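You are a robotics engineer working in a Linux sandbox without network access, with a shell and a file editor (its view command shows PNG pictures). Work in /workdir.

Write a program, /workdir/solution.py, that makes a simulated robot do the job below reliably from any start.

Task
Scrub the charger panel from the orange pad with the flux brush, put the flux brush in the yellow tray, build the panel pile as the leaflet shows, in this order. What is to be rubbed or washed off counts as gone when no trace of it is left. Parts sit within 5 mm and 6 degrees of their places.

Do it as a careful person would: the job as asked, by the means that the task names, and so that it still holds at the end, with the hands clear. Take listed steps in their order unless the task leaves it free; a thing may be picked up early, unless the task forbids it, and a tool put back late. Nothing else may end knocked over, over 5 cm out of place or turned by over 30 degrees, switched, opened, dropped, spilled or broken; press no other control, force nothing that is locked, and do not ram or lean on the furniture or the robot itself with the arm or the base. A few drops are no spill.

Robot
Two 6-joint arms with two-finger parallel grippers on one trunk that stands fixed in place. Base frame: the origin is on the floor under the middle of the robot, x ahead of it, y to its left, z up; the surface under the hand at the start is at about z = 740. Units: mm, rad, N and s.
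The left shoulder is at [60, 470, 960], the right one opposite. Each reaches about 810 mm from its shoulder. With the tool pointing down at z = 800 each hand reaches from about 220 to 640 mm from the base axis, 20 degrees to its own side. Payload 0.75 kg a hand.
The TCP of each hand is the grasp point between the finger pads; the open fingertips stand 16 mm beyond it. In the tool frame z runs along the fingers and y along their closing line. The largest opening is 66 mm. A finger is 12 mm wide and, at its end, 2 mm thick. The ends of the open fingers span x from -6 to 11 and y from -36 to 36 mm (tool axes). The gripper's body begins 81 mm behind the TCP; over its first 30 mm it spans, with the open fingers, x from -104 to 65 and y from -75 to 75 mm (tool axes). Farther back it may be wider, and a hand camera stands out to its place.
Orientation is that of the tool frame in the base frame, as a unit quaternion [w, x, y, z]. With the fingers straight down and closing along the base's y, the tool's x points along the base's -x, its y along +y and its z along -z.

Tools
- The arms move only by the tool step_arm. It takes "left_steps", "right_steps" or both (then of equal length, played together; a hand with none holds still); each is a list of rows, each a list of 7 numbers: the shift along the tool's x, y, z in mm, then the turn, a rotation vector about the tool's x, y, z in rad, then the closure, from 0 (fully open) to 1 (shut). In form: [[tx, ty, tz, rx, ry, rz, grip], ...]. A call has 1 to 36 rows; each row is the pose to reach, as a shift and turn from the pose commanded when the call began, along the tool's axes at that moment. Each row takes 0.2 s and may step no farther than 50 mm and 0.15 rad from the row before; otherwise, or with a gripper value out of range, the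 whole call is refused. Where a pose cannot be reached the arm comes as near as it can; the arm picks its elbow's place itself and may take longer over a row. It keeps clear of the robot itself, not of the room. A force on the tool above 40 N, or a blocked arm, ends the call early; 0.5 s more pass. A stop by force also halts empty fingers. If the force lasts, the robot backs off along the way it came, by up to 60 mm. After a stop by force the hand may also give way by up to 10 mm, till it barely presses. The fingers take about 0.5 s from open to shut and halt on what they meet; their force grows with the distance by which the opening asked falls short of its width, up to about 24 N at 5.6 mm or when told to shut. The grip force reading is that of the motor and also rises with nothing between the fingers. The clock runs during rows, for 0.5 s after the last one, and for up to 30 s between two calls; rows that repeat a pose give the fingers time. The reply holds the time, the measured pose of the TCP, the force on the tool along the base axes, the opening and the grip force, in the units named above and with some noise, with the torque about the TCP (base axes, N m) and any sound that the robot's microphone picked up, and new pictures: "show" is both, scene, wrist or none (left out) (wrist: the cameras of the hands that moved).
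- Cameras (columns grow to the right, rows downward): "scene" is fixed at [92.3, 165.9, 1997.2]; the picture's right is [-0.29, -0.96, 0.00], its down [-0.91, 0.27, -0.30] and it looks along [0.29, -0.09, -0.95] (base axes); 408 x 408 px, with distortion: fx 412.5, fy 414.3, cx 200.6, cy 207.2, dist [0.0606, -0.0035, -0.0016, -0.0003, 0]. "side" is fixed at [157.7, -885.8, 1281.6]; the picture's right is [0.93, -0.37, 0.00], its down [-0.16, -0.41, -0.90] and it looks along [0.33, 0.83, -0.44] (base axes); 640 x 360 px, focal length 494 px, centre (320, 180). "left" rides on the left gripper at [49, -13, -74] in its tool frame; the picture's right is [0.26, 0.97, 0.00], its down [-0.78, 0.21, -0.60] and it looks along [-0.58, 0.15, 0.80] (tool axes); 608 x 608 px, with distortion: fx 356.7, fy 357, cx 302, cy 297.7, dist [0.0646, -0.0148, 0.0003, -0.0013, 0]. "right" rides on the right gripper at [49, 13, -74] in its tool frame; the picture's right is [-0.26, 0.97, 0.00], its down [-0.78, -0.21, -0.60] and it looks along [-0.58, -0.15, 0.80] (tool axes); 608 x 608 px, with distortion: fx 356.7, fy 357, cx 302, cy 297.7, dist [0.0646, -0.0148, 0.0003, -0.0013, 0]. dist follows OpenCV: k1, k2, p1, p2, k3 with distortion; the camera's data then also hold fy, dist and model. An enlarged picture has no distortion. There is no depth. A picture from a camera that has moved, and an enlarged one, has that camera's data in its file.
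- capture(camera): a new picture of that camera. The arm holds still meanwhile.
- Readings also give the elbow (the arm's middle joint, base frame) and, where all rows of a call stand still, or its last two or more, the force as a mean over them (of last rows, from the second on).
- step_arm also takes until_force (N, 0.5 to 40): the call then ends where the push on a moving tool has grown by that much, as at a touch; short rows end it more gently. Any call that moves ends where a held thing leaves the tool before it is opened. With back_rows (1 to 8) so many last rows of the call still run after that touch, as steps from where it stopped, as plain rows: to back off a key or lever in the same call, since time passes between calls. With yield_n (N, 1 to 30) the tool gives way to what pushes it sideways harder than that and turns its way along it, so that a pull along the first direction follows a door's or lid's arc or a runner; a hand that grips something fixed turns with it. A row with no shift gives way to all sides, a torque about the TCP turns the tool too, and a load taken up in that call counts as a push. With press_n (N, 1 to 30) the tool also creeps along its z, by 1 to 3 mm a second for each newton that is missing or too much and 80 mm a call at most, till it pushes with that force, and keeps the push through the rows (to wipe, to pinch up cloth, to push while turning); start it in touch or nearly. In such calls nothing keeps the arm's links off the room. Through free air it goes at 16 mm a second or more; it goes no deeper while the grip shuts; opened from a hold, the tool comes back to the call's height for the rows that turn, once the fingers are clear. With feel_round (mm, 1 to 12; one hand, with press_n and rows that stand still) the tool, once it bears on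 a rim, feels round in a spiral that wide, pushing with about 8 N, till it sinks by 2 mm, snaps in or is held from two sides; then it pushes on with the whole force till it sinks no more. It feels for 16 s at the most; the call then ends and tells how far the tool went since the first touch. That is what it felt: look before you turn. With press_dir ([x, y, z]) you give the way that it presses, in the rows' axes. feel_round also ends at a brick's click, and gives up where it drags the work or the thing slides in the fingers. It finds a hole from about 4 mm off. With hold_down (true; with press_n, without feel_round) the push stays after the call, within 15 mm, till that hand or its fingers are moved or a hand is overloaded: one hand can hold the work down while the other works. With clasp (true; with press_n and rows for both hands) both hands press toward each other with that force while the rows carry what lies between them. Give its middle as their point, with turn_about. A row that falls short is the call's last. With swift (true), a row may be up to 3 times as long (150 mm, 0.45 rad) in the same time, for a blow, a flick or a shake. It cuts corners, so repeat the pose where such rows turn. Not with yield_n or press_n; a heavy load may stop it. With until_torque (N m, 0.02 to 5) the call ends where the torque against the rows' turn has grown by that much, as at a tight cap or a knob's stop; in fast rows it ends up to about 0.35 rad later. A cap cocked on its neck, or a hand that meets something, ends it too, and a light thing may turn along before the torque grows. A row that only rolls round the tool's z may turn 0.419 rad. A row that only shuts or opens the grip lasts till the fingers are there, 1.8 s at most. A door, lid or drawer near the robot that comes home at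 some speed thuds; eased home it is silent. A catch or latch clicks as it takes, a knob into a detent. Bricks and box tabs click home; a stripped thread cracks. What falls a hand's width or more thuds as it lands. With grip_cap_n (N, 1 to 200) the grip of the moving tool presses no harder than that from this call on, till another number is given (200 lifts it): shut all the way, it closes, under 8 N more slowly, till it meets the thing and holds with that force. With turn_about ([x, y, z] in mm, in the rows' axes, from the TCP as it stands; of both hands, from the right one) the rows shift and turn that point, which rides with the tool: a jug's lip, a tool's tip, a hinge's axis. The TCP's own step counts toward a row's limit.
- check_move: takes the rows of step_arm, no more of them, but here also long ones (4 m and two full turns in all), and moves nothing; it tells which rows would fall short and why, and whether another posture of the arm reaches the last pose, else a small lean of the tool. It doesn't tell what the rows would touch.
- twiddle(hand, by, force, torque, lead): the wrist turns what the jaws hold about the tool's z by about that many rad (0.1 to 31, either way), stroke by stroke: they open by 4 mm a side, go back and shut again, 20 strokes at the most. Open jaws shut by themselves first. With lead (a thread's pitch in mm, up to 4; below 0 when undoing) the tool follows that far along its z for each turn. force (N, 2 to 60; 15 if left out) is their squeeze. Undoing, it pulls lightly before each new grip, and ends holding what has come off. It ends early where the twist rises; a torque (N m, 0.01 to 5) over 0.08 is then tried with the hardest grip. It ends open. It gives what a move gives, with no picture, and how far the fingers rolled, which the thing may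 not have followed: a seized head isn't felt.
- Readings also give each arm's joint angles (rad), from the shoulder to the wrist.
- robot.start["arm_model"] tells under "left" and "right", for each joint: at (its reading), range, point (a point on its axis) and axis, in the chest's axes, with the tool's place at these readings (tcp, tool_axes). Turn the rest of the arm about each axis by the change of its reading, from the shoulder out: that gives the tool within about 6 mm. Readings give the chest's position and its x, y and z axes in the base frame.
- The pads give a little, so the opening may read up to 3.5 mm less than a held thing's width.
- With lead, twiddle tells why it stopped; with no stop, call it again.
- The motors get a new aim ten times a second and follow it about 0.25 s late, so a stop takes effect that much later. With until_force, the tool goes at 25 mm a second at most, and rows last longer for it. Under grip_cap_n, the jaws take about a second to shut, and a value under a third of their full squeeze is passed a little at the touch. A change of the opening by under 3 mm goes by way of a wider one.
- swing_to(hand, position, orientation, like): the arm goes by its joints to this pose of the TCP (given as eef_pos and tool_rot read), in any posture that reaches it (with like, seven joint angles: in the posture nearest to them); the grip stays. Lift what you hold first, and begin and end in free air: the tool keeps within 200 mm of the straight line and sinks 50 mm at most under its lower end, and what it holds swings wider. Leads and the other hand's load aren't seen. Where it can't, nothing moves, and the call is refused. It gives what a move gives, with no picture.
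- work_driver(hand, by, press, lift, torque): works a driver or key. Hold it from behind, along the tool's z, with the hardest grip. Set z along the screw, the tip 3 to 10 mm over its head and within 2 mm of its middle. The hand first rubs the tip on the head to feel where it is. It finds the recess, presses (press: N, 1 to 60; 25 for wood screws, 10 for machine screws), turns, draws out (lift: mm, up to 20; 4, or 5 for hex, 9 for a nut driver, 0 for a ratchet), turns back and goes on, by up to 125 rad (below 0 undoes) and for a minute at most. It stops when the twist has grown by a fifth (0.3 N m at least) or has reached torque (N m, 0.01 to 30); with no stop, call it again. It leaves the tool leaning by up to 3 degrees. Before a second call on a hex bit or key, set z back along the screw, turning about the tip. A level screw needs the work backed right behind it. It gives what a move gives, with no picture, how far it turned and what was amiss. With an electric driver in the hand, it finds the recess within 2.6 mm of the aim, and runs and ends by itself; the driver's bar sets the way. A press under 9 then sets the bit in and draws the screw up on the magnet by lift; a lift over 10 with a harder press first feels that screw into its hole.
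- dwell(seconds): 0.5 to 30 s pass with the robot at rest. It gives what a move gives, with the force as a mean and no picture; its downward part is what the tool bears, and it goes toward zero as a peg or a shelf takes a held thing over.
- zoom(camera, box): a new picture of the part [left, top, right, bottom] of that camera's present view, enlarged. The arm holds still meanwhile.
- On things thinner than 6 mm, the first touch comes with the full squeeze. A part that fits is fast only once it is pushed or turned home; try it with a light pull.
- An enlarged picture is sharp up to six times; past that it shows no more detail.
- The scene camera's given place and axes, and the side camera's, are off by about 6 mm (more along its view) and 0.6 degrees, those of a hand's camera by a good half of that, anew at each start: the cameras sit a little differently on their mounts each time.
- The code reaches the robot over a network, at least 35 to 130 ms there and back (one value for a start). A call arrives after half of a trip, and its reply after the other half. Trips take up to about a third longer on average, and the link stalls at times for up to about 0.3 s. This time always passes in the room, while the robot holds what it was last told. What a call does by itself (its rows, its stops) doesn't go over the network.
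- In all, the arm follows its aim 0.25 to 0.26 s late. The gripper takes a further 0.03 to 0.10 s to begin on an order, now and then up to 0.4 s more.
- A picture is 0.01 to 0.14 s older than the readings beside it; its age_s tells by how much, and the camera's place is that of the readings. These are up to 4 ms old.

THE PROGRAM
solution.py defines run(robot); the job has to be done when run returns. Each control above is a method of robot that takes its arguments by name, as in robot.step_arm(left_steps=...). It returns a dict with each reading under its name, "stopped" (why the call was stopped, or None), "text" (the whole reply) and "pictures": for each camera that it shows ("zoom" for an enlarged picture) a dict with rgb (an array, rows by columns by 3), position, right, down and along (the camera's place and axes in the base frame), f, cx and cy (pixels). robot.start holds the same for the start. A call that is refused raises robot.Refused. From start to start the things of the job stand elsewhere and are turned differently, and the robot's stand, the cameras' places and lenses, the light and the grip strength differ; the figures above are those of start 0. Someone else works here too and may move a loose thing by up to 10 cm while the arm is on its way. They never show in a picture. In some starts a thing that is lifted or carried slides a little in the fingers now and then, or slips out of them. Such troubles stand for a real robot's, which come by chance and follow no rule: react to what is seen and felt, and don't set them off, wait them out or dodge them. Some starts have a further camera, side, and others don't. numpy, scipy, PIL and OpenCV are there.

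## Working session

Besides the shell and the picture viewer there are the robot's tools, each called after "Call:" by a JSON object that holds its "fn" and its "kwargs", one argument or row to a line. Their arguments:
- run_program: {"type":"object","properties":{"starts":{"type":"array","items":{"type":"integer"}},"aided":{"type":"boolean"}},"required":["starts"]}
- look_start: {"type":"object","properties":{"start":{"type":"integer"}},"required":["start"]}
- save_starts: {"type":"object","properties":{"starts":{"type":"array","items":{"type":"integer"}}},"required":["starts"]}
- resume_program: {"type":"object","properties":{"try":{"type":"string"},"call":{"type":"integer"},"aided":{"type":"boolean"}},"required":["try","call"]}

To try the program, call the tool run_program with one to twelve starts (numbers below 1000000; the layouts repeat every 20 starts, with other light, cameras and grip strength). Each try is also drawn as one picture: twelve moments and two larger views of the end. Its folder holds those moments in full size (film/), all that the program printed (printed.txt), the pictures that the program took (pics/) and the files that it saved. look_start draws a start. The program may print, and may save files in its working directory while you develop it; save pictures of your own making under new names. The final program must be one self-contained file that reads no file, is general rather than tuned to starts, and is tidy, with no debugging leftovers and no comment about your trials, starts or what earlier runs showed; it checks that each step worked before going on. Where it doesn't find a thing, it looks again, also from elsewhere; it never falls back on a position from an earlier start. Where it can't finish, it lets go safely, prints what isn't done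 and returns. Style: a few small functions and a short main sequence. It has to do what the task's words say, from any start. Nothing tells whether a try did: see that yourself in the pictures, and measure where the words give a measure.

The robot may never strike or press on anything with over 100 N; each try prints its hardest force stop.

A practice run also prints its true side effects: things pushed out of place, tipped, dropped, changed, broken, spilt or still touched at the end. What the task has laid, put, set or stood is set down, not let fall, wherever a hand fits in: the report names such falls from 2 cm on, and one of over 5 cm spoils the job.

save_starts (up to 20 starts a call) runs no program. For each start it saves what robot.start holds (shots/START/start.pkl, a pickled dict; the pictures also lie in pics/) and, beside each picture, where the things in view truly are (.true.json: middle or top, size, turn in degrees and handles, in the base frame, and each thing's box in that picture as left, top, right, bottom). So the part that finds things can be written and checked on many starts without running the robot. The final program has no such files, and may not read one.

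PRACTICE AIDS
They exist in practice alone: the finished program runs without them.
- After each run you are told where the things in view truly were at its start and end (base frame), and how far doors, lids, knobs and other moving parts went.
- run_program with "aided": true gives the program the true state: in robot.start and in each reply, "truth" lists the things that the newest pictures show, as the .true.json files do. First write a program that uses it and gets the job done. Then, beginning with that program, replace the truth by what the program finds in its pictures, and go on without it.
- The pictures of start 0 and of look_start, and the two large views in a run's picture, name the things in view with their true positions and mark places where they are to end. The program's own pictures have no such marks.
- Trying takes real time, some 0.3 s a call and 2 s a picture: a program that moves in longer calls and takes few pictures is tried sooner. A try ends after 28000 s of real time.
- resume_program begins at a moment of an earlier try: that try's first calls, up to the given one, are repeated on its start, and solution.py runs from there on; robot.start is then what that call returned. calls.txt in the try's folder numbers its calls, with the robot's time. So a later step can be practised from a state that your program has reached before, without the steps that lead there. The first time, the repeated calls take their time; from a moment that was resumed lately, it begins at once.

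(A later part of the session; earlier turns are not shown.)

```bash
cd /workdir; ls; ls src dev runs; wc -l src/*.py; cat /tmp/a.txt; ps aux | grep python | head
```

```text
build.sh
data
dev
dump.py
mont.py
pics
runs
shots
solution.py
src
start0
dev:
__pycache__
cal_s0.py
debug.py
dirt.py
fake.py
kin.py
panelfit.pkl
t1.py
t10.py
t2.py
t3.py
t4.py
t5.py
t6.py
t7.py
t8.py
t9.py
util.py
vis0.py
world.py
x1.py
x2.py
x3.py
x4.py
x5.py
x6.py
x7.py
x8.py

runs:
002_start0
003_start0
004_start0
005_start0
006_start0
007_start0
008_start0
008_start1
008_start2
008_start3
009_start0
010_start0
011_start0
012_start0
013_start0
014_start0
015_start0
016_start0
017_start0
018_start0
019_start0
020_start0
021_start0

src:
a_base.py
b_models.py
c_vision.py
d_arm.py
e_cell.py
f_panels.py
g_plates.py
h_brush.py
i_pile.py
   68 src/a_base.py
  139 src/b_models.py
  188 src/c_vision.py
  256 src/d_arm.py
  308 src/e_cell.py
  142 src/f_panels.py
  199 src/g_plates.py
  138 src/h_brush.py
  135 src/i_pile.py
 1573 total
layout 0
brush 19.49065850398866 right 3.490658503988659
  brush right 3.5 [(16, 10), (16, 10), (16, 10)]
   L14 R10 L14 L6 FLIPL(-8,-43,a0,lift35)->(389,37,-87,t30,s36) L14 R2hop(389,37,-87)[4s] L6 12s
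layout 1
brush 19.49065850398866 right 3.490658503988659
  brush right 3.5 [(16, 10), (16, 20), (16, 20)]
   L18 L6 L14 FLIPL(-8,-43,a0,lift40)->(370,33,-92,t35,s41)[3s] L6 R2hop(370,33,-92)[25s] L14 R6hop(420,-150,180)[4s] L14 37s
layout 2
brush 66.80982161605316 right 1.7453292519943295
  brush right 1.7 [(42, 80), (56, 80), (63, 80)]
   L2 L2 L2 R14 R22 FLIPR(-80,32,a0,lift30)->(286,70,92,t20,s30)[5s] L2 14s
layout 3
brush 17.74751561232467 right 1.7453292519943295
  brush right 1.7 [(16, 0), (16, 0), (16, 0)]
   R10 R3 FLIPR(-8,-43,a0,lift35)->(385,-81,-94,t30,s36)[3s] R10 R14 L2hop(390,120,-60)[24s] R10 L14 34s
layout 4
brush 75.72009395041124 right 0.0
  brush right 0.0 [(64, -150), (56, 120), (59, 100)]
   R3 R2 L3 L2 L3 FLIPR(-80,32,a0,lift35)->(270,-180,180,t25,s36)[6s] R2 17s
agent     2772  0.0  0.0   4320  2612 ?        S    14:29   0:00 grep python
```

```bash
cd /workdir; cat build.sh; cat src/a_base.py src/b_models.py
```

```text
#!/bin/sh
# build.sh [extra.py]: join src/*.py (and an experiment) into solution.py
cd /workdir; cat src/[a-z]_*.py $1 > solution.py
import itertools
from dataclasses import dataclass, replace

import cv2
import numpy as np
from scipy.optimize import least_squares
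from scipy.spatial.transform import Rotation

BENCH = 740.0
DEG = np.pi / 180
UP = np.array([0.0, 0.0, 1.0])


class Trouble(Exception):
    """A step did not work."""


# ---------------------------------------------------------------- poses

def rot(vector):
    return cv2.Rodrigues(np.asarray(vector, float))[0]


def pose(shift=(0, 0, 0), turn=(0, 0, 0)):
    T = np.eye(4)
    T[:3, :3], T[:3, 3] = rot(turn), shift
    return T


def flat(x, y, yaw, z=BENCH):
    return pose((x, y, z), (0, 0, yaw))


def axes(point, z, y):
    """The frame at a point with this z axis and a y axis as near to the given one as can be."""
    z = np.asarray(z, float) / np.linalg.norm(z)
    x = np.cross(y, z) / np.linalg.norm(np.cross(y, z))
    return np.vstack([np.c_[x, np.cross(z, x), z, point], [0, 0, 0, 1]])


def inv(T):
    return np.linalg.inv(T)


def twist(T):
    """Shift and rotation vector of a pose."""
    return np.r_[T[:3, 3], Rotation.from_matrix(T[:3, :3]).as_rotvec()]


def apply(T, points):
    return np.asarray(points, float) @ T[:3, :3].T + T[:3, 3]


def yaw_of(T):
    return np.arctan2(T[1, 0], T[0, 0])


def raised(T, height):
    return pose((0, 0, height)) @ T


def distance(A, B):
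    return np.linalg.norm(A[:3, 3] - B[:3, 3])


def spread(mm, degrees):
    return np.r_[np.broadcast_to(mm, 3), np.broadcast_to(degrees, 3) * DEG].astype(float)


# ---------------------------------------------------------------- what the things look like

TEAL, BLACK = (25, 100, 120), (34, 36, 42)
BOARD, PANEL, FLOOR, TRAY, PAD = 1.6, 17.6, 6.0, 4.0, 5.0
THICK = {'separator': 2.0, 'cover': 4.0}


@dataclass
class Model:
    parts: list        # coloured prisms, to draw it
    marks: list        # points that show well in a picture
    blocks: list       # boxes (low corner, high corner) to keep clear of


@dataclass(eq=False)
class Thing:
    kind: str
    T: np.ndarray

    @property
    def model(self):
        return MODELS[self.kind]

    def shell(self, gap=25):
        """Points all over the outside of the thing, in its own frame."""
        return np.array([point for low, high in self.model.blocks for point in itertools.product(
            *(np.linspace(a, b, 2 + int((b - a) / gap)) for a, b in zip(low, high)))])


def rect(x, y, length, width):
    return np.array([[-1, -1], [1, -1], [1, 1], [-1, 1]]) * [length / 2, width / 2] + [x, y]


def disc(x, y, radius):
    angles = np.arange(12) * np.pi / 6
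    return np.c_[np.cos(angles), np.sin(angles)] * radius + [x, y]


def level(outline, z):
    return np.c_[outline, np.full(len(outline), z)]


def prism(outline, low, high, top, side=None, bottom=None, lean=(0, 0)):
    corners = np.r_[level(outline, low), level(np.add(outline, lean), high)]
    return corners, top, side or top, bottom or side or top


def rim(outline, z, gap):
    """Evenly spaced points round an outline."""
    return [point for a, b in zip(level(outline, z), np.roll(level(outline, z), -1, 0))
            for point in np.linspace(a, b, max(1, round(np.linalg.norm(b - a) / gap)), endpoint=False)]


def panel_model():
    dark, slot = (45, 48, 52), (15, 50, 60)
    parts = [prism(rect(0, 0, 160, 86), 0, BOARD, (170, 170, 138), (110, 110, 85), (45, 185, 200))]
    marks = rim(rect(0, 0, 160, 86), BOARD / 2, 27)
    for x in (-60, -20, 20, 60):
        parts += [prism(rect(x + 3, -8, 14, 20), BOARD, 5, dark),
                  prism(rect(x + 3, -8, 18.4, 16), 3, 15, (75, 88, 55)),
                  prism(rect(x + 3, -8, 16, 14), 15, 15.5, dark),
                  prism(rect(x + 3, -8, 10.8, 10.6), 15.5, 16.4, (200, 215, 130)),
                  prism(rect(x - 14.5, -7, 4.6, 6.5), BOARD, 5, dark),
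                  prism(rect(x, 15.5, 9.4, 6.6), BOARD, 5, dark)]
        marks += [(x + 3 + dx, -8 + dy, 16.4) for dx in (-5.4, 5.4) for dy in (-5.3, 5.3)]
        marks += [(x - 14.5, -7, 5), (x, 15.5, 5), (x + 15.5, 1, 10), (x + 15.5, -7.5, 10), (x - 1.5, -28.5, 10)]
        for dx, y, radius, height, sleeve in ((-10, -31.1, 4.9, 14.6, (35, 105, 95)), (2, 27, 4.9, 17.1, (62, 62, 82)),
                                              (12.9, 21, 4.9, 17.1, (62, 62, 82)), (-10, 16, 2.5, 9.6, (62, 70, 85))):
            parts += [prism(disc(x + dx, y, radius), BOARD, height - 0.1, sleeve),
                      prism(disc(x + dx, y, radius * 0.7), height - 0.1, height, (175, 190, 212))]
            marks.append((x + dx, y, height))
        parts += [prism(rect(x + dx, y, 2.8, 5.8), 4, 10, (35, 85, 170)) for dx, y in ((15.5, 1), (15.5, -7.5), (-1.5, -28.5))]
        for chip in ((x - 7.3, 22.5, 6.2, 4.4), (x + 11.7, 20.5, 4.6, 4.6), (x + 5.2, -30, 4.4, 3.4)):
            parts.append(prism(rect(*chip), -0.4, -0.2, (50, 62, 70)))
            marks.append((*chip[:2], -0.4))
        cuts = [rect(x - 10.8, 35, 8, 2.8)]
        if x < 60:
            marks += [(x + 20, y, BOARD) for y in (-35, -11, 37)]
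            cuts += [rect(x + 20, -23, 2, 24), [(x + 19.7, -5), (x + 20.3, -5), (x + 21.5, 37), (x + 18.5, 37)]]
        parts += [prism(cut, z, z + 0.1, slot) for cut in cuts for z in (-0.1, BOARD)]
    return Model(parts, marks, [((-80, -43, 0), (80, 43, PANEL))])


def carrier_model():
    parts = [prism(rect(0, 0, 216, 202), 0, FLOOR, (48, 48, 55), BLACK),
             prism(rect(0, -96, 62, 4.5), FLOOR, FLOOR + 0.1, (150, 150, 155))]
    marks, blocks = rim(rect(0, 0, 216, 202), FLOOR / 2, 18), [((-108, -101, 0), (108, 101, FLOOR))]
    for sx, sy in itertools.product((-1, 1), repeat=2):
        for wing, flare in ((rect(92.5 * sx, 96.5 * sy, 25, 3), (0, 4 * sy)), (rect(103.5 * sx, 85.5 * sy, 3, 25), (4 * sx, 0))):
            parts += [prism(wing, z, z + 16, BLACK) for z in (FLOOR, 20, 36, 52)] + [prism(wing, 68, 76, BLACK, lean=flare)]
            both = np.r_[wing, wing + flare]
            blocks.append(((*both.min(0), 0), (*both.max(0), 76)))
    return Model(parts, marks, blocks)


def brush_model():
    spine = np.array([(-91, 24.5), (-5, 6), (17, -9), (26, -11.7), (92, -11.7)])
    half = np.array([[0, 6.2], [0, 6.6], [0, 6], [0, 5], [0, 5]])
    parts = [prism(rect(57, -24, 61, 15.5), -4, 4, (40, 42, 46))]
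    for share, top, colour in ((1, 2, (26, 32, 38)), (0.6, 6, (58, 64, 72))):
        low, high = spine - half * share, spine + half * share
        parts += [prism([low[i], low[i + 1], high[i + 1], high[i]], top - 4, top, colour) for i in range(4)]
    bristles = [(26.3, -21), (26.3, -32), (87.5, -32), (87.5, -21), (92, -16)]
    marks = rim(np.r_[(spine - half)[:3], bristles, (spine + half)[::-1]], 0, 10)
    return Model(parts, marks, [((-91, 8, -7), (-45, 31, 7)), ((-45, -16, -7), (26, 20, 7)), ((26, -31.5, -7), (92, -7, 7))])


def tray_model():
    walls = [rect(s * 50, 0, 4, 236) for s in (-1, 1)] + [rect(0, s * 117.5, 101, 4) for s in (-1, 1)]
    parts = [prism(rect(0, 0, 100, 235), 0, TRAY, (185, 165, 25))] + [prism(w, 0, 20, (200, 180, 40), (150, 130, 20)) for w in walls]
    return Model(parts, rim(rect(0, 0, 105, 240), 20, 25), [((*w.min(0), 0), (*w.max(0), 20)) for w in walls])


def holder_model():
    prongs = [rect(x + dx, y, 3, 22) for x in (-40, 0, 40) for dx in (-4, 4) for y in (-66, 66)]
    parts = [prism(rect(0, 0, 104, 180), 0, 5, (80, 90, 108))] + [prism(p, 5, 45, (70, 82, 95)) for p in prongs]
    return Model(parts, rim(rect(0, 0, 104, 180), 5, 30), [((-52, -90, 0), (52, 90, 45))])


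def slab_model(length, width, low, high, face, edge, gap=22):
    outline = rect(0, 0, length, width)
    return Model([prism(outline, low, high, face, edge, face)], rim(outline, (low + high) / 2, gap),
                 [((-length / 2, -width / 2, low), (length / 2, width / 2, high))])


MODELS = {'panel': panel_model(), 'carrier': carrier_model(), 'brush': brush_model(), 'tray': tray_model(),
          'holder': holder_model(), 'pad': slab_model(190, 100, 0, PAD, (160, 80, 42), (120, 60, 30)),
          'separator': slab_model(200, 186, -1, 1, (150, 170, 192), (185, 200, 220)),
          'cover': slab_model(200, 186, -2, 2, (110, 98, 75), (150, 135, 110)),
          'leaflet': slab_model(420, 297, -3, 0, (175, 185, 195), (175, 185, 195), 40)}
ON_ITS_SIDE = pose((0, 0, 7))
PARTS_DOWN = pose((0, 0, PANEL), (np.pi, 0, 0))
RESTING = {'panel': [np.eye(4), PARTS_DOWN], 'brush': [ON_ITS_SIDE, ON_ITS_SIDE @ pose(turn=(np.pi, 0, 0))],
           'separator': [pose((0, 0, 1))], 'cover': [pose((0, 0, 2))]}
LEANING = pose((0, 67.5, 132), (63 * DEG, 0, 0))
RACK = [('holder', np.eye(4))] + [(kind, axes((x + 93 * tilt, 0, 98), (1, 0, -tilt), (0, 0, 1))) for kind, x, tilt in
                                  (('separator', 40, 0.033), ('separator', 0, 0.033), ('cover', -40, 0.0))]
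```

```bash
cd /workdir; cat src/c_vision.py
```

```text
# ---------------------------------------------------------------- seeing

@dataclass
class View:
    """A picture without distortion, its camera matrix and the camera's pose."""
    rgb: np.ndarray
    K: np.ndarray
    C: np.ndarray
    hidden: np.ndarray = None

    @classmethod
    def of(cls, picture, C, blockers=()):
        """Blockers are balls (x, y, z, radius) that stand in the way."""
        K = np.array([[picture['f'], 0, picture['cx']], [0, picture.get('fy', picture['f']), picture['cy']], [0, 0, 1]], float)
        rgb = np.asarray(picture['rgb'], np.uint8)
        maps = cv2.initUndistortRectifyMap(K, np.array(picture.get('dist', [0] * 5), float), None, K, rgb.shape[1::-1], cv2.CV_32FC2)
        view = cls(cv2.remap(rgb, maps[0], None, cv2.INTER_CUBIC), K, C)
        view.hidden = cv2.remap(np.zeros(rgb.shape[:2], np.uint8), maps[0], None, cv2.INTER_NEAREST, borderValue=1)
        for ball in blockers:
            depth = (ball[:3] - C[:3, 3]) @ C[:3, 2]
            if depth > ball[3] + 5:
                cv2.circle(view.hidden, view.pixels(ball[:3]).astype(int).tolist(), int(ball[3] * K[0, 0] / depth), 1, -1)
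        return view

    def pixels(self, points):
        local = (np.asarray(points) - self.C[:3, 3]) @ self.C[:3, :3]
        return local[..., :2] / np.maximum(local[..., 2:], 1) * self.K[[0, 1], [0, 1]] + self.K[:2, 2]

    def turned(self, C, K, size):
        """What a camera in the same place sees that is turned to C and has the matrix K."""
        H = K @ C[:3, :3].T @ self.C[:3, :3] @ inv(self.K)
        blur = max(0.01, 0.4 * self.K[0, 0] / K[0, 0])
        rgb = cv2.warpPerspective(cv2.GaussianBlur(self.rgb, (0, 0), blur), H, size, borderValue=TEAL)
        return View(rgb, K, C, cv2.warpPerspective(self.hidden, H, size, flags=cv2.INTER_NEAREST, borderValue=1))

    def facing(self, point, reach, step, along=None):
        """A square view round a point, `reach` mm to each side, `step` mm to the pixel."""
        C = axes(self.C[:3, 3], point - self.C[:3, 3] if along is None else along, self.C[:3, 1] if along is None else (0, -1, 0))
        local, size = apply(inv(C), point), int(2 * reach / step)
        f = local[2] / step
        K = np.array([[f, 0, size / 2 - local[0] / step], [0, f, size / 2 - local[1] / step], [0, 0, 1]])
        return self.turned(C, K, (size, size))


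def draw(view, things, fine=3):
    """The things as this camera would see them on the bench, and which of them each pixel shows (from 1)."""
    height, width = view.rgb.shape[:2]
    image, jobs = np.full((height * fine, width * fine, 4), (*TEAL, 0), np.uint8), []
    for number, thing in enumerate(things, 1):
        for corners, *colours in thing.model.parts:
            points = apply(thing.T, corners)
            offsets = points - view.C[:3, 3]
            if (offsets @ view.C[:3, 2]).min() > 5:
                jobs.append((round(points[:, 2].mean(), 1), -np.linalg.norm(offsets.mean(0)), number, points, colours))
    for _, _, number, points, (top, side, bottom) in sorted(jobs, key=lambda job: job[:2]):
        corners = np.round(((view.pixels(points) + 0.5) * fine - 0.5) * 16).astype(np.int32)
        low, high = np.split(corners, 2)
        cv2.fillConvexPoly(image, cv2.convexHull(corners), (*side, number), shift=4)
        if cv2.contourArea(high, True) < 0:
            cv2.fillConvexPoly(image, high, (*top, number), shift=4)
        if cv2.contourArea(low, True) > 0:
            cv2.fillConvexPoly(image, low, (*bottom, number), shift=4)
    rgb = cv2.resize(image[..., :3], (width, height), interpolation=cv2.INTER_AREA)
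    return cv2.GaussianBlur(rgb, (0, 0), 0.7), image[fine // 2::fine, fine // 2::fine, 3]


def moved(things, D):
    return [replace(thing, T=D @ thing.T) for thing in things]


def likeness(view, things, margin=3):
    """How well a drawing of the things fits the picture at each shift; the middle of the map is no shift."""
    drawn, owner = draw(view, things, 2)
    mask = cv2.dilate((owner > 0).astype(np.uint8), np.ones((2 * margin + 1,) * 2))
    x, y, w, h = cv2.boundingRect(mask)
    if min(w, h) < 4:
        return np.zeros(owner.shape, np.float32)
    real = np.where(view.hidden[..., None] > 0, np.uint8(TEAL), view.rgb)
    rows, columns = owner.shape
    real = cv2.copyMakeBorder(real, *[max(rows, columns) // 2 + 1] * 4, cv2.BORDER_CONSTANT, value=TEAL)
    real = real[y + 1:y + h + rows, x + 1:x + w + columns].astype(np.float32)
    weight = mask[y:y + h, x:x + w].astype(np.float32)
    patch = drawn[y:y + h, x:x + w].astype(np.float32)
    patch = (patch - patch[weight > 0].mean(0)) * weight[..., None]
    sums = [cv2.matchTemplate(np.ascontiguousarray(layer), weight, cv2.TM_CCORR) for layer in (*cv2.split(real), (real ** 2).sum(2))]
    variance = sums[3] - sum(s ** 2 for s in sums[:3]) / weight.sum()
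    energy = (patch ** 2).sum()
    return cv2.matchTemplate(real, patch, cv2.TM_CCORR) / np.sqrt(energy * np.maximum(variance, 0.2 * energy))


def search(view, things, centre, reach, turns, step, along=None):
    """Rough matches, best first, as (score, motion): the things turn about the line of sight and shift across it."""
    size = max(np.linalg.norm(apply(t.T, t.shell()) - centre, axis=1).max() for t in things)
    small = view.facing(centre, reach + size, step, along)
    hub, found = pose(centre) @ pose(turn=twist(small.C)[3:]), []
    for turn in turns:
        spin = hub @ pose(turn=(0, 0, turn)) @ inv(hub)
        scores = likeness(small, moved(things, spin))
        for row, column in np.argwhere((scores > 0.25) & (scores == cv2.dilate(scores, np.ones((9, 9))))):
            shift = (np.array([column, row]) - len(scores) // 2) * step
            if np.abs(shift).max() <= reach:
                found.append((float(scores[row, column]), pose(hub[:3, :2] @ shift) @ spin))
    return sorted(found, key=lambda item: -item[0])


def detail(rgb):
    """A picture's sharp changes of colour and brightness, without its soft shadows."""
    logs = np.log(np.float32(rgb) + 50)
    logs -= 0.7 * logs.mean(2, keepdims=True)
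    return cv2.GaussianBlur(logs, (0, 0), 1.0) - cv2.GaussianBlur(logs, (0, 0), 3.8)


def match_patch(real, patch, reach):
    """Where a patch lies in a piece of picture, and a matrix that drops the direction in which it can't tell."""
    scores = cv2.matchTemplate(real, patch, cv2.TM_CCOEFF_NORMED)
    away = (np.mgrid[-reach:reach + 1, -reach:reach + 1] ** 2).sum(0) / reach ** 2
    row, column = np.unravel_index(np.argmax((scores - 0.03 * away)[1:-1, 1:-1]), (2 * reach - 1,) * 2)
    s = scores[row:row + 3, column:column + 3]
    if s[1, 1] < 0.45:
        return None
    mixed = (s[2, 2] + s[0, 0] - s[0, 2] - s[2, 0]) / 4
    bend = -np.array([[s[1, 2] + s[1, 0] - 2 * s[1, 1], mixed], [mixed, s[2, 1] + s[0, 1] - 2 * s[1, 1]]])
    finer = np.clip(np.linalg.pinv(bend, 0.1) @ [s[1, 2] - s[1, 0], s[2, 1] - s[0, 1]] / 2, -1, 1)
    slopes = np.reshape(np.gradient(patch.astype(float), axis=(1, 0)), (2, -1))
    strength, directions = np.linalg.eigh(slopes @ slopes.T)
    return finer + [column + 1 - reach, row + 1 - reach], (directions * np.sqrt(np.clip(strength / strength[1] * 1.15 - 0.15, 0, 1))).T


def match(view, things, others, reach, half=9):
    """The marks found in the picture, as (thing's index, mark, pixel, weight), and how many were in sight."""
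    drawn, owner = draw(view, things + others)
    pad, found, visible = half + reach, [], 0
    real, drawn = cv2.copyMakeBorder(detail(view.rgb), *[pad] * 4, cv2.BORDER_CONSTANT), detail(drawn)
    for index, thing in enumerate(things):
        for mark, pixel in zip(thing.model.marks, view.pixels(apply(thing.T, thing.model.marks))):
            x, y = np.round(pixel).astype(int)
            if not (half <= x < drawn.shape[1] - half and half <= y < drawn.shape[0] - half):
                continue
            window = np.s_[y - half:y + half + 1, x - half:x + half + 1]
            if view.hidden[window].any() or drawn[window].std() < 0.003 or index + 1 not in owner[y - 2:y + 3, x - 2:x + 3]:
                continue
            visible += 1
            hit = match_patch(real[y:y + 2 * pad + 1, x:x + 2 * pad + 1], drawn[window], reach)
            if hit:
                found.append((index, mark, pixel + hit[0], hit[1]))
    return [np.array(column) for column in zip(*found)], visible


def misses(view, poses, matches):
    index, marks, pixels, weights = matches
    T = np.array(poses)[index]
    points = np.einsum('nij,nj->ni', T[:, :3, :3], marks) + T[:, :3, 3]
    return np.einsum('nij,nj->ni', weights, view.pixels(points) - pixels)


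@dataclass
class Fit:
    D: np.ndarray            # the motion that takes the things to where they are seen
    matches: list = None
    good: int = 0
    visible: int = 0

    def holds(self, least=10, share=0.6):
        return self.good >= max(least, share * self.visible)


def fit(view, things, frame, sigma, others=(), start=np.eye(4), reaches=(10, 4, 3)):
    """Move the things together till their drawing fits the picture; sigma is their freedom along the frame's axes."""
    def motion(x):
        return frame @ pose(x[:3], x[3:]) @ back

    def errors(x):
        D = motion(x)
        return misses(view, [D @ thing.T for thing in things], matches)

    back = inv(frame)
    x = twist(back @ start @ frame)
    for reach in reaches:
        matches, visible = match(view, moved(things, motion(x)), list(others), reach)
        if not matches:
            return Fit(motion(x), visible=visible)
        for slack in (reach, 2, 1):
            trust = 2 / np.sqrt(1 + (errors(x) ** 2).sum(1, keepdims=True) / slack ** 2)
            x = least_squares(lambda x: np.r_[(errors(x) * trust).ravel(), x / sigma], x, x_scale='jac', max_nfev=6).x
    good = np.linalg.norm(errors(x), axis=1) < 2.8
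    return Fit(motion(x), [column[good] for column in matches], int(good.sum()), visible)
```

```bash
cd /workdir; cat src/d_arm.py
```

```text
# ---------------------------------------------------------------- the arms

SIDE = {'left': 1.0, 'right': -1.0}
UPPER_ARM, CRANK, FOREARM, HAND = 305.85, 0.19595, 300.0, 199.7
LOW = np.array([-2.0, -1.5, 0.50, -2.9, 0.22, -2.9])
HIGH = np.array([2.2, 1.19, 2.8, 2.9, 2.08, 2.9])
SLACK = np.array([0.1, 0.025, 0.15, 0.1, 0.1, 0.1])
PARKED = np.array([1.85, -0.8, 2.25, 0.0, 1.6, 0.6])
FRICTION = np.array([2.0, 13.0, 6.0, 3.5, 4.0, 3.0]) / 1000
LEVER = np.array([550.0, 550.0, 400.0, 200.0, 200.0, 100.0])
WIDE = 66.0


def turns(axis, angles):
    """A stack of rotations about the y (1) or z (2) axis."""
    R = np.tile(np.eye(3), (len(angles), 1, 1))
    i, j = (axis + 1) % 3, (axis + 2) % 3
    R[:, i, i] = R[:, j, j] = np.cos(angles)
    R[:, j, i], R[:, i, j] = np.sin(angles), -np.sin(angles)
    return R


def links(hand, q):
    """Shoulder, elbows, wrists and tool poses for a stack of joint vectors."""
    q = np.atleast_2d(q) * [-SIDE[hand], 1, 1, -SIDE[hand], 1, -SIDE[hand]]
    shoulder, waist = np.array([60, 470 * SIDE[hand], 960]), turns(2, q[:, 0])
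    elbow = shoulder + UPPER_ARM * (waist @ turns(1, q[:, 1] + CRANK))[:, :, 2]
    forearm = waist @ turns(1, q[:, 1] + q[:, 2])
    wrist, T = elbow + FOREARM * forearm[:, :, 2], np.tile(np.eye(4), (len(q), 1, 1))
    T[:, :3, :3] = forearm @ turns(2, q[:, 3]) @ turns(1, q[:, 4]) @ turns(2, q[:, 5])
    T[:, :3, 3] = wrist + HAND * T[:, :3, 2]
    return shoulder, elbow, wrist, T


def forward(hand, q):
    return links(hand, q)[3][0]


def inverse(hand, T, slack=0.0):
    """The joints that put the tool at T, or None."""
    way = T[:3, 3] - HAND * T[:3, 2] - [60, 470 * SIDE[hand], 960]
    length, heading, sign = np.linalg.norm(way), np.arctan2(way[1], way[0]), -SIDE[hand]
    bend = np.arccos(np.clip((length ** 2 - UPPER_ARM ** 2 - FOREARM ** 2) / (2 * UPPER_ARM * FOREARM), -1, 1))
    lift = np.arccos(way[2] / length) - np.arctan2(FOREARM * np.sin(bend), UPPER_ARM + FOREARM * np.cos(bend))
    M = (rot((0, 0, heading)) @ rot((0, lift + bend, 0))).T @ T[:3, :3]
    q = np.array([sign * heading, lift - CRANK, bend + CRANK, sign * np.arctan2(M[1, 2], M[0, 2]),
                  np.arccos(np.clip(M[2, 2], -1, 1)), sign * np.arctan2(M[2, 1], -M[2, 0])])
    return q if np.all(q > LOW - slack) and np.all(q < HIGH + slack) else None


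def finger_balls(opening):
    return np.array([(x + sx * wide, sy * (opening / 2 + out), z, radius) for sx in (-1, 1) for sy in (-1, 1)
                     for x, wide, out, z, radius in ((2.5, 3, 1, 13, 3), (2, 5, 2, 7, 3.5), (2, 7, 3.5, 0, 4), (2, 9, 5.5, -9, 5),
                                                     (1, 11, 8, -19, 6), (1, 14, 10, -30, 8), (0, 16, 12, -44, 10), (0, 14, 14, -62, 12))])


def body_balls(hand):
    rail = [(x, y, z, 8) for x in (-14, 14) for y in np.linspace(-69, 69, 9) for z in (-87, -101)]
    lens = [(55, -14.5 * SIDE[hand], -86, 12), (35, -12 * SIDE[hand], -92, 8), (26, 25, -104, 7), (26, -25, -104, 7)]
    return np.array(rail + lens + [(-98, 0, -122, 25), (-72, 0, -130, 24), (-45, 0, -130, 18), (-10, 0, -123, 32), (0, 0, -160, 36)])


def gaps(balls, blocks):
    """For each set of balls, the least gap to any of the blocks (inverse poses, half sizes)."""
    back, half = blocks
    local = np.abs(np.einsum('bij,npj->npbi', back[:, :3, :3], balls[..., :3], optimize=True) + back[:, :3, 3]) - half
    outside = np.linalg.norm(np.maximum(local, 0), axis=-1) + np.minimum(local.max(-1), 0)
    return (outside.min(-1) - balls[..., 3]).min(-1)


def between(A, B, mm=8.0, rad=0.04):
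    """Poses on the straight way from A to B, without A."""
    turn = twist(inv(A) @ B)[3:]
    count = int(max(distance(A, B) / mm, np.linalg.norm(turn) / rad)) + 1
    return [pose((B[:3, 3] - A[:3, 3]) * k) @ A @ pose(turn=turn * k) for k in np.arange(1, count + 1) / count]


def joint_line(a, b, mm=25.0):
    return np.linspace(a, b, 2 + int(np.abs(b - a) @ LEVER / mm))


class Arm:
    def __init__(self, cell, hand):
        self.cell, self.hand = cell, hand
        self.errors = np.zeros(12)           # offsets of the six joints and of the camera on its mount
        self.mount = inv(self.read_pose()) @ camera_pose(cell.robot.start['pictures'][hand])
        self.sent = self.read_joints()
        self.bias, self.band = np.zeros(6), FRICTION.copy()
        self.heading = np.zeros(6)
        self.opening, self.held, self.in_hand, self.width, self.came_from = WIDE, None, None, 0.0, None

    def reading(self, name):
        return self.cell.reply[f'{self.hand}_{name}']

    def read_pose(self):
        return pose(self.reading('eef_pos'), Rotation.from_quat(np.roll(self.reading('tool_rot'), -1)).as_rotvec())

    def read_joints(self):
        return np.delete(np.array(self.reading('joint angles'), float), 2)

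    @property
    def q(self):
        return self.read_joints() + self.errors[:6]

    @property
    def tool(self):
        return forward(self.hand, self.q)

    def camera(self, joints, errors):
        return forward(self.hand, joints + errors[:6]) @ self.mount @ pose(errors[6:9], errors[9:])

    def balls(self, q, opening=None, load=None, skip=0):
        """The arm as balls (x, y, z, radius) for a stack of joint vectors, without the first `skip` rings of the fingers."""
        fingers = finger_balls(self.opening if opening is None else opening).reshape(4, -1, 4)[:, skip:].reshape(-1, 4)
        local = np.vstack([fingers, body_balls(self.hand)] + ([] if load is None else [level(load, 1.0)]))
        shoulder, elbow, wrist, T = links(self.hand, q)
        points = [np.einsum('nij,pj->npi', T[:, :3, :3], local[:, :3]) + T[:, None, :3, 3]]
        points += [(a + (b - a) * k)[:, None] for a, b in ((wrist, elbow), (elbow, shoulder)) for k in np.arange(6) / 6]
        radii = np.r_[local[:, 3], [36] * 6, [45] * 6]
        return np.dstack([np.hstack(points), np.tile(radii, (len(T), 1))])

    def clearance(self, q, blocks, **how):
        """The least gap to the blocks or between the hand and its own arm, for a stack of joint vectors."""
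        balls = self.balls(q, **how)
        hand, own = balls[:, :-14, None], balls[:, None, -10:]
        inner = (np.linalg.norm(hand[..., :3] - own[..., :3], axis=-1) - hand[..., 3] - own[..., 3]).min((1, 2))
        return np.minimum(gaps(balls, blocks), inner + 15)

    def load(self):
        return None if self.held is None else apply(self.in_hand, self.held.shell())

    def sag(self, q):
        reach = UPPER_ARM * np.sin(q[1] + CRANK) + FOREARM * np.sin(q[1] + q[2])
        return np.array([0, 3.2e-5 * reach, 0.0075, 0, 0, 0])

    def send(self, commands, openings):
        """Play joint commands as rows."""
        poses = links(self.hand, commands)[3]
        while len(poses):
            back, rows = inv(forward(self.hand, self.sent)), []
            while len(rows) < min(36, len(poses)) and (not rows or np.linalg.norm(rows[-1][3:6]) < 2.2):
                rows.append([*map(float, twist(back @ poses[len(rows)])), float(1 - openings[len(rows)] / WIDE)])
            stopped = self.cell.call('step_arm', **{f'{self.hand}_steps': rows})['stopped']
            count = len(rows)
            self.sent, self.opening = commands[count - 1], openings[count - 1]
            if stopped:
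                self.take_over()
                raise Trouble(f'the {self.hand} arm stopped: {stopped}')
            poses, commands, openings = poses[count:], commands[count:], openings[count:]

    def take_over(self):
        """Command the place where the arm stands, so that later rows start from a known pose."""
        self.sent, self.heading = self.read_joints() - self.sag(self.q), np.zeros(6)
        T = forward(self.hand, self.sent)
        self.cell.call('swing_to', hand=self.hand, position=T[:3, 3].tolist(), like=np.insert(self.sent, 2, 0).tolist(),
                       orientation=np.roll(Rotation.from_matrix(T[:3, :3]).as_quat(), 1).tolist())

    def follow(self, path, openings=None, pace=1.0, dead=0.25):
        """Go through joint vectors; each joint's command leads by its sag and its friction."""
        openings = np.broadcast_to(self.opening if openings is None else openings, len(path))
        commands, grips, turned = [self.sent], [self.opening], self.q
        for q, opening in zip(path, openings):
            going = np.abs(q - turned) * LEVER > dead
            self.heading = np.where(going, np.sign(q - turned), self.heading)
            turned = np.where(going, q, turned)
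            commands.append(q - self.errors[:6] - self.sag(q) + self.bias + self.heading * self.band)
            grips.append(opening)
        commands, poses = np.array(commands), links(self.hand, commands)[3]
        rows = [max(distance(a, b) / 42, np.linalg.norm(twist(inv(a) @ b)[3:]) / 0.115, np.abs(p - q).max() / 0.2, abs(wider) / 40) / pace + 1e-6
                for a, b, p, q, wider in zip(poses, poses[1:], commands, commands[1:], np.diff(grips))]
        clock = np.r_[0, np.cumsum(rows)]
        ticks = np.linspace(0, clock[-1], int(clock[-1]) + 2)[1:]
        ticks = np.r_[ticks, ticks[-1]]
        self.send(np.array([np.interp(ticks, clock, column) for column in commands.T]).T, np.interp(ticks, clock, grips))

    def learn(self):
        """Note how far the command leads each joint that has just come to rest in free air."""
        seen = self.sent - self.read_joints() + self.sag(self.q)
        news = np.clip(seen - self.bias - self.heading * self.band, -0.012, 0.012) * np.abs(self.heading)
        self.bias = np.clip(self.bias + 0.55 * news, -0.02, 0.02)
        self.band = np.clip(self.band + 0.15 * news * self.heading, FRICTION / 2, FRICTION * 2)

    def settle(self, q, within=1.0, tries=5):
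        for _ in range(tries):
            self.learn()
            off = twist(inv(self.tool) @ forward(self.hand, q))
            if np.linalg.norm(off[:3]) < within and np.linalg.norm(off[3:]) < within * 0.006:
                break
            still = np.abs(q - self.q) * LEVER < 0.4 * within
            self.heading[still] = 0
            self.follow([np.where(still, self.q, q)], dead=0.01)

    def glide(self, *poses, openings=None, pace=0.5, within=None):
        """Move the tool on straight lines; with `within`, correct it till it is that many mm from the last pose."""
        legs = [between(A, B) for A, B in zip((self.tool,) + poses, poses)]
        path = [inverse(self.hand, T, SLACK) for leg in legs for T in leg]
        if any(q is None for q in path) or np.abs(np.diff([self.q] + path, axis=0)).max() > 1:
            raise Trouble(f'the {self.hand} arm cannot reach')
        if openings is not None:
            openings = np.interp(np.arange(len(path)) + 1, np.cumsum([0] + [len(leg) for leg in legs]), [self.opening, *openings])
        self.follow(path, openings, pace)
        if within:
            self.settle(path[-1], within)

    def grip(self, opening):
        self.send(np.array([self.sent] * 2), [opening] * 2)
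        return self.reading('grip_width')

    def route(self, goal, margin=22):
        """Joint vectors on a free way to the goal, by way of as few random postures as it takes."""
        blocks, load, start = self.cell.blocks(self, [self.held]), self.load(), self.q
        ends = np.minimum(self.clearance([start, goal], blocks, load=load) - 2, margin)

        def free(a, b):
            path = joint_line(a, b)
            need = np.minimum(margin, np.minimum(*[gap + np.abs(path - end) @ LEVER / 25 for gap, end in zip(ends, (start, goal))]))
            return all(np.all(self.clearance(path[k::4], blocks, load=load) > need[k::4]) for k in range(min(4, len(path))))

        trees, rng = ([[start]], [[goal]]), np.random.default_rng(0)
        ways = [[start, goal]] if free(start, goal) else []
        for attempt in range(600):
            if ways and (len(ways[0]) == 2 or attempt > 25):
                break
            via = start + (goal - start) * rng.choice([0, 1, rng.random()]) + [0, -0.2, 0, 0, 0, 0]
            via = np.clip(via + rng.normal(size=6) * [0.4, 0.4, 0.4, 0.6, 0.5, 0.8] * min(1.5, 0.3 + attempt / 60), LOW, HIGH)
            if self.clearance(via, blocks, load=load)[0] < margin:
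                continue
            nearest = [[tree[0]] + sorted(tree[1:], key=lambda way: np.abs(way[-1] - via) @ LEVER)[:2] for tree in trees]
            grown = [next((way + [via] for way in near if free(way[-1], via)), None) for near in nearest]
            if all(grown):
                ways.append(grown[0] + grown[1][-2::-1])
            for tree, way in zip(trees, grown):
                tree += [way] if way else []
        if not ways:
            raise Trouble(f'no free way for the {self.hand} arm')
        way = min(ways, key=lambda way: (np.abs(np.diff(way, axis=0)) @ LEVER).sum())
        return np.vstack([joint_line(a, b, 15)[1:] for a, b in zip(way, way[1:])])

    def travel(self, goal, within=None, opening=None):
        """Go to a pose or a joint vector round whatever is in the way."""
        goal = goal if goal.ndim == 1 else inverse(self.hand, goal, SLACK)
        if goal is None:
            raise Trouble(f'the {self.hand} arm cannot reach')
        self.follow(self.route(goal), opening)
        if within:
            self.settle(goal, within)

    def park(self):
        if np.abs(self.q - PARKED).max() > 0.15:
            self.travel(PARKED)


def camera_pose(picture):
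    return axes(picture['position'], picture['along'], picture['down'])
```

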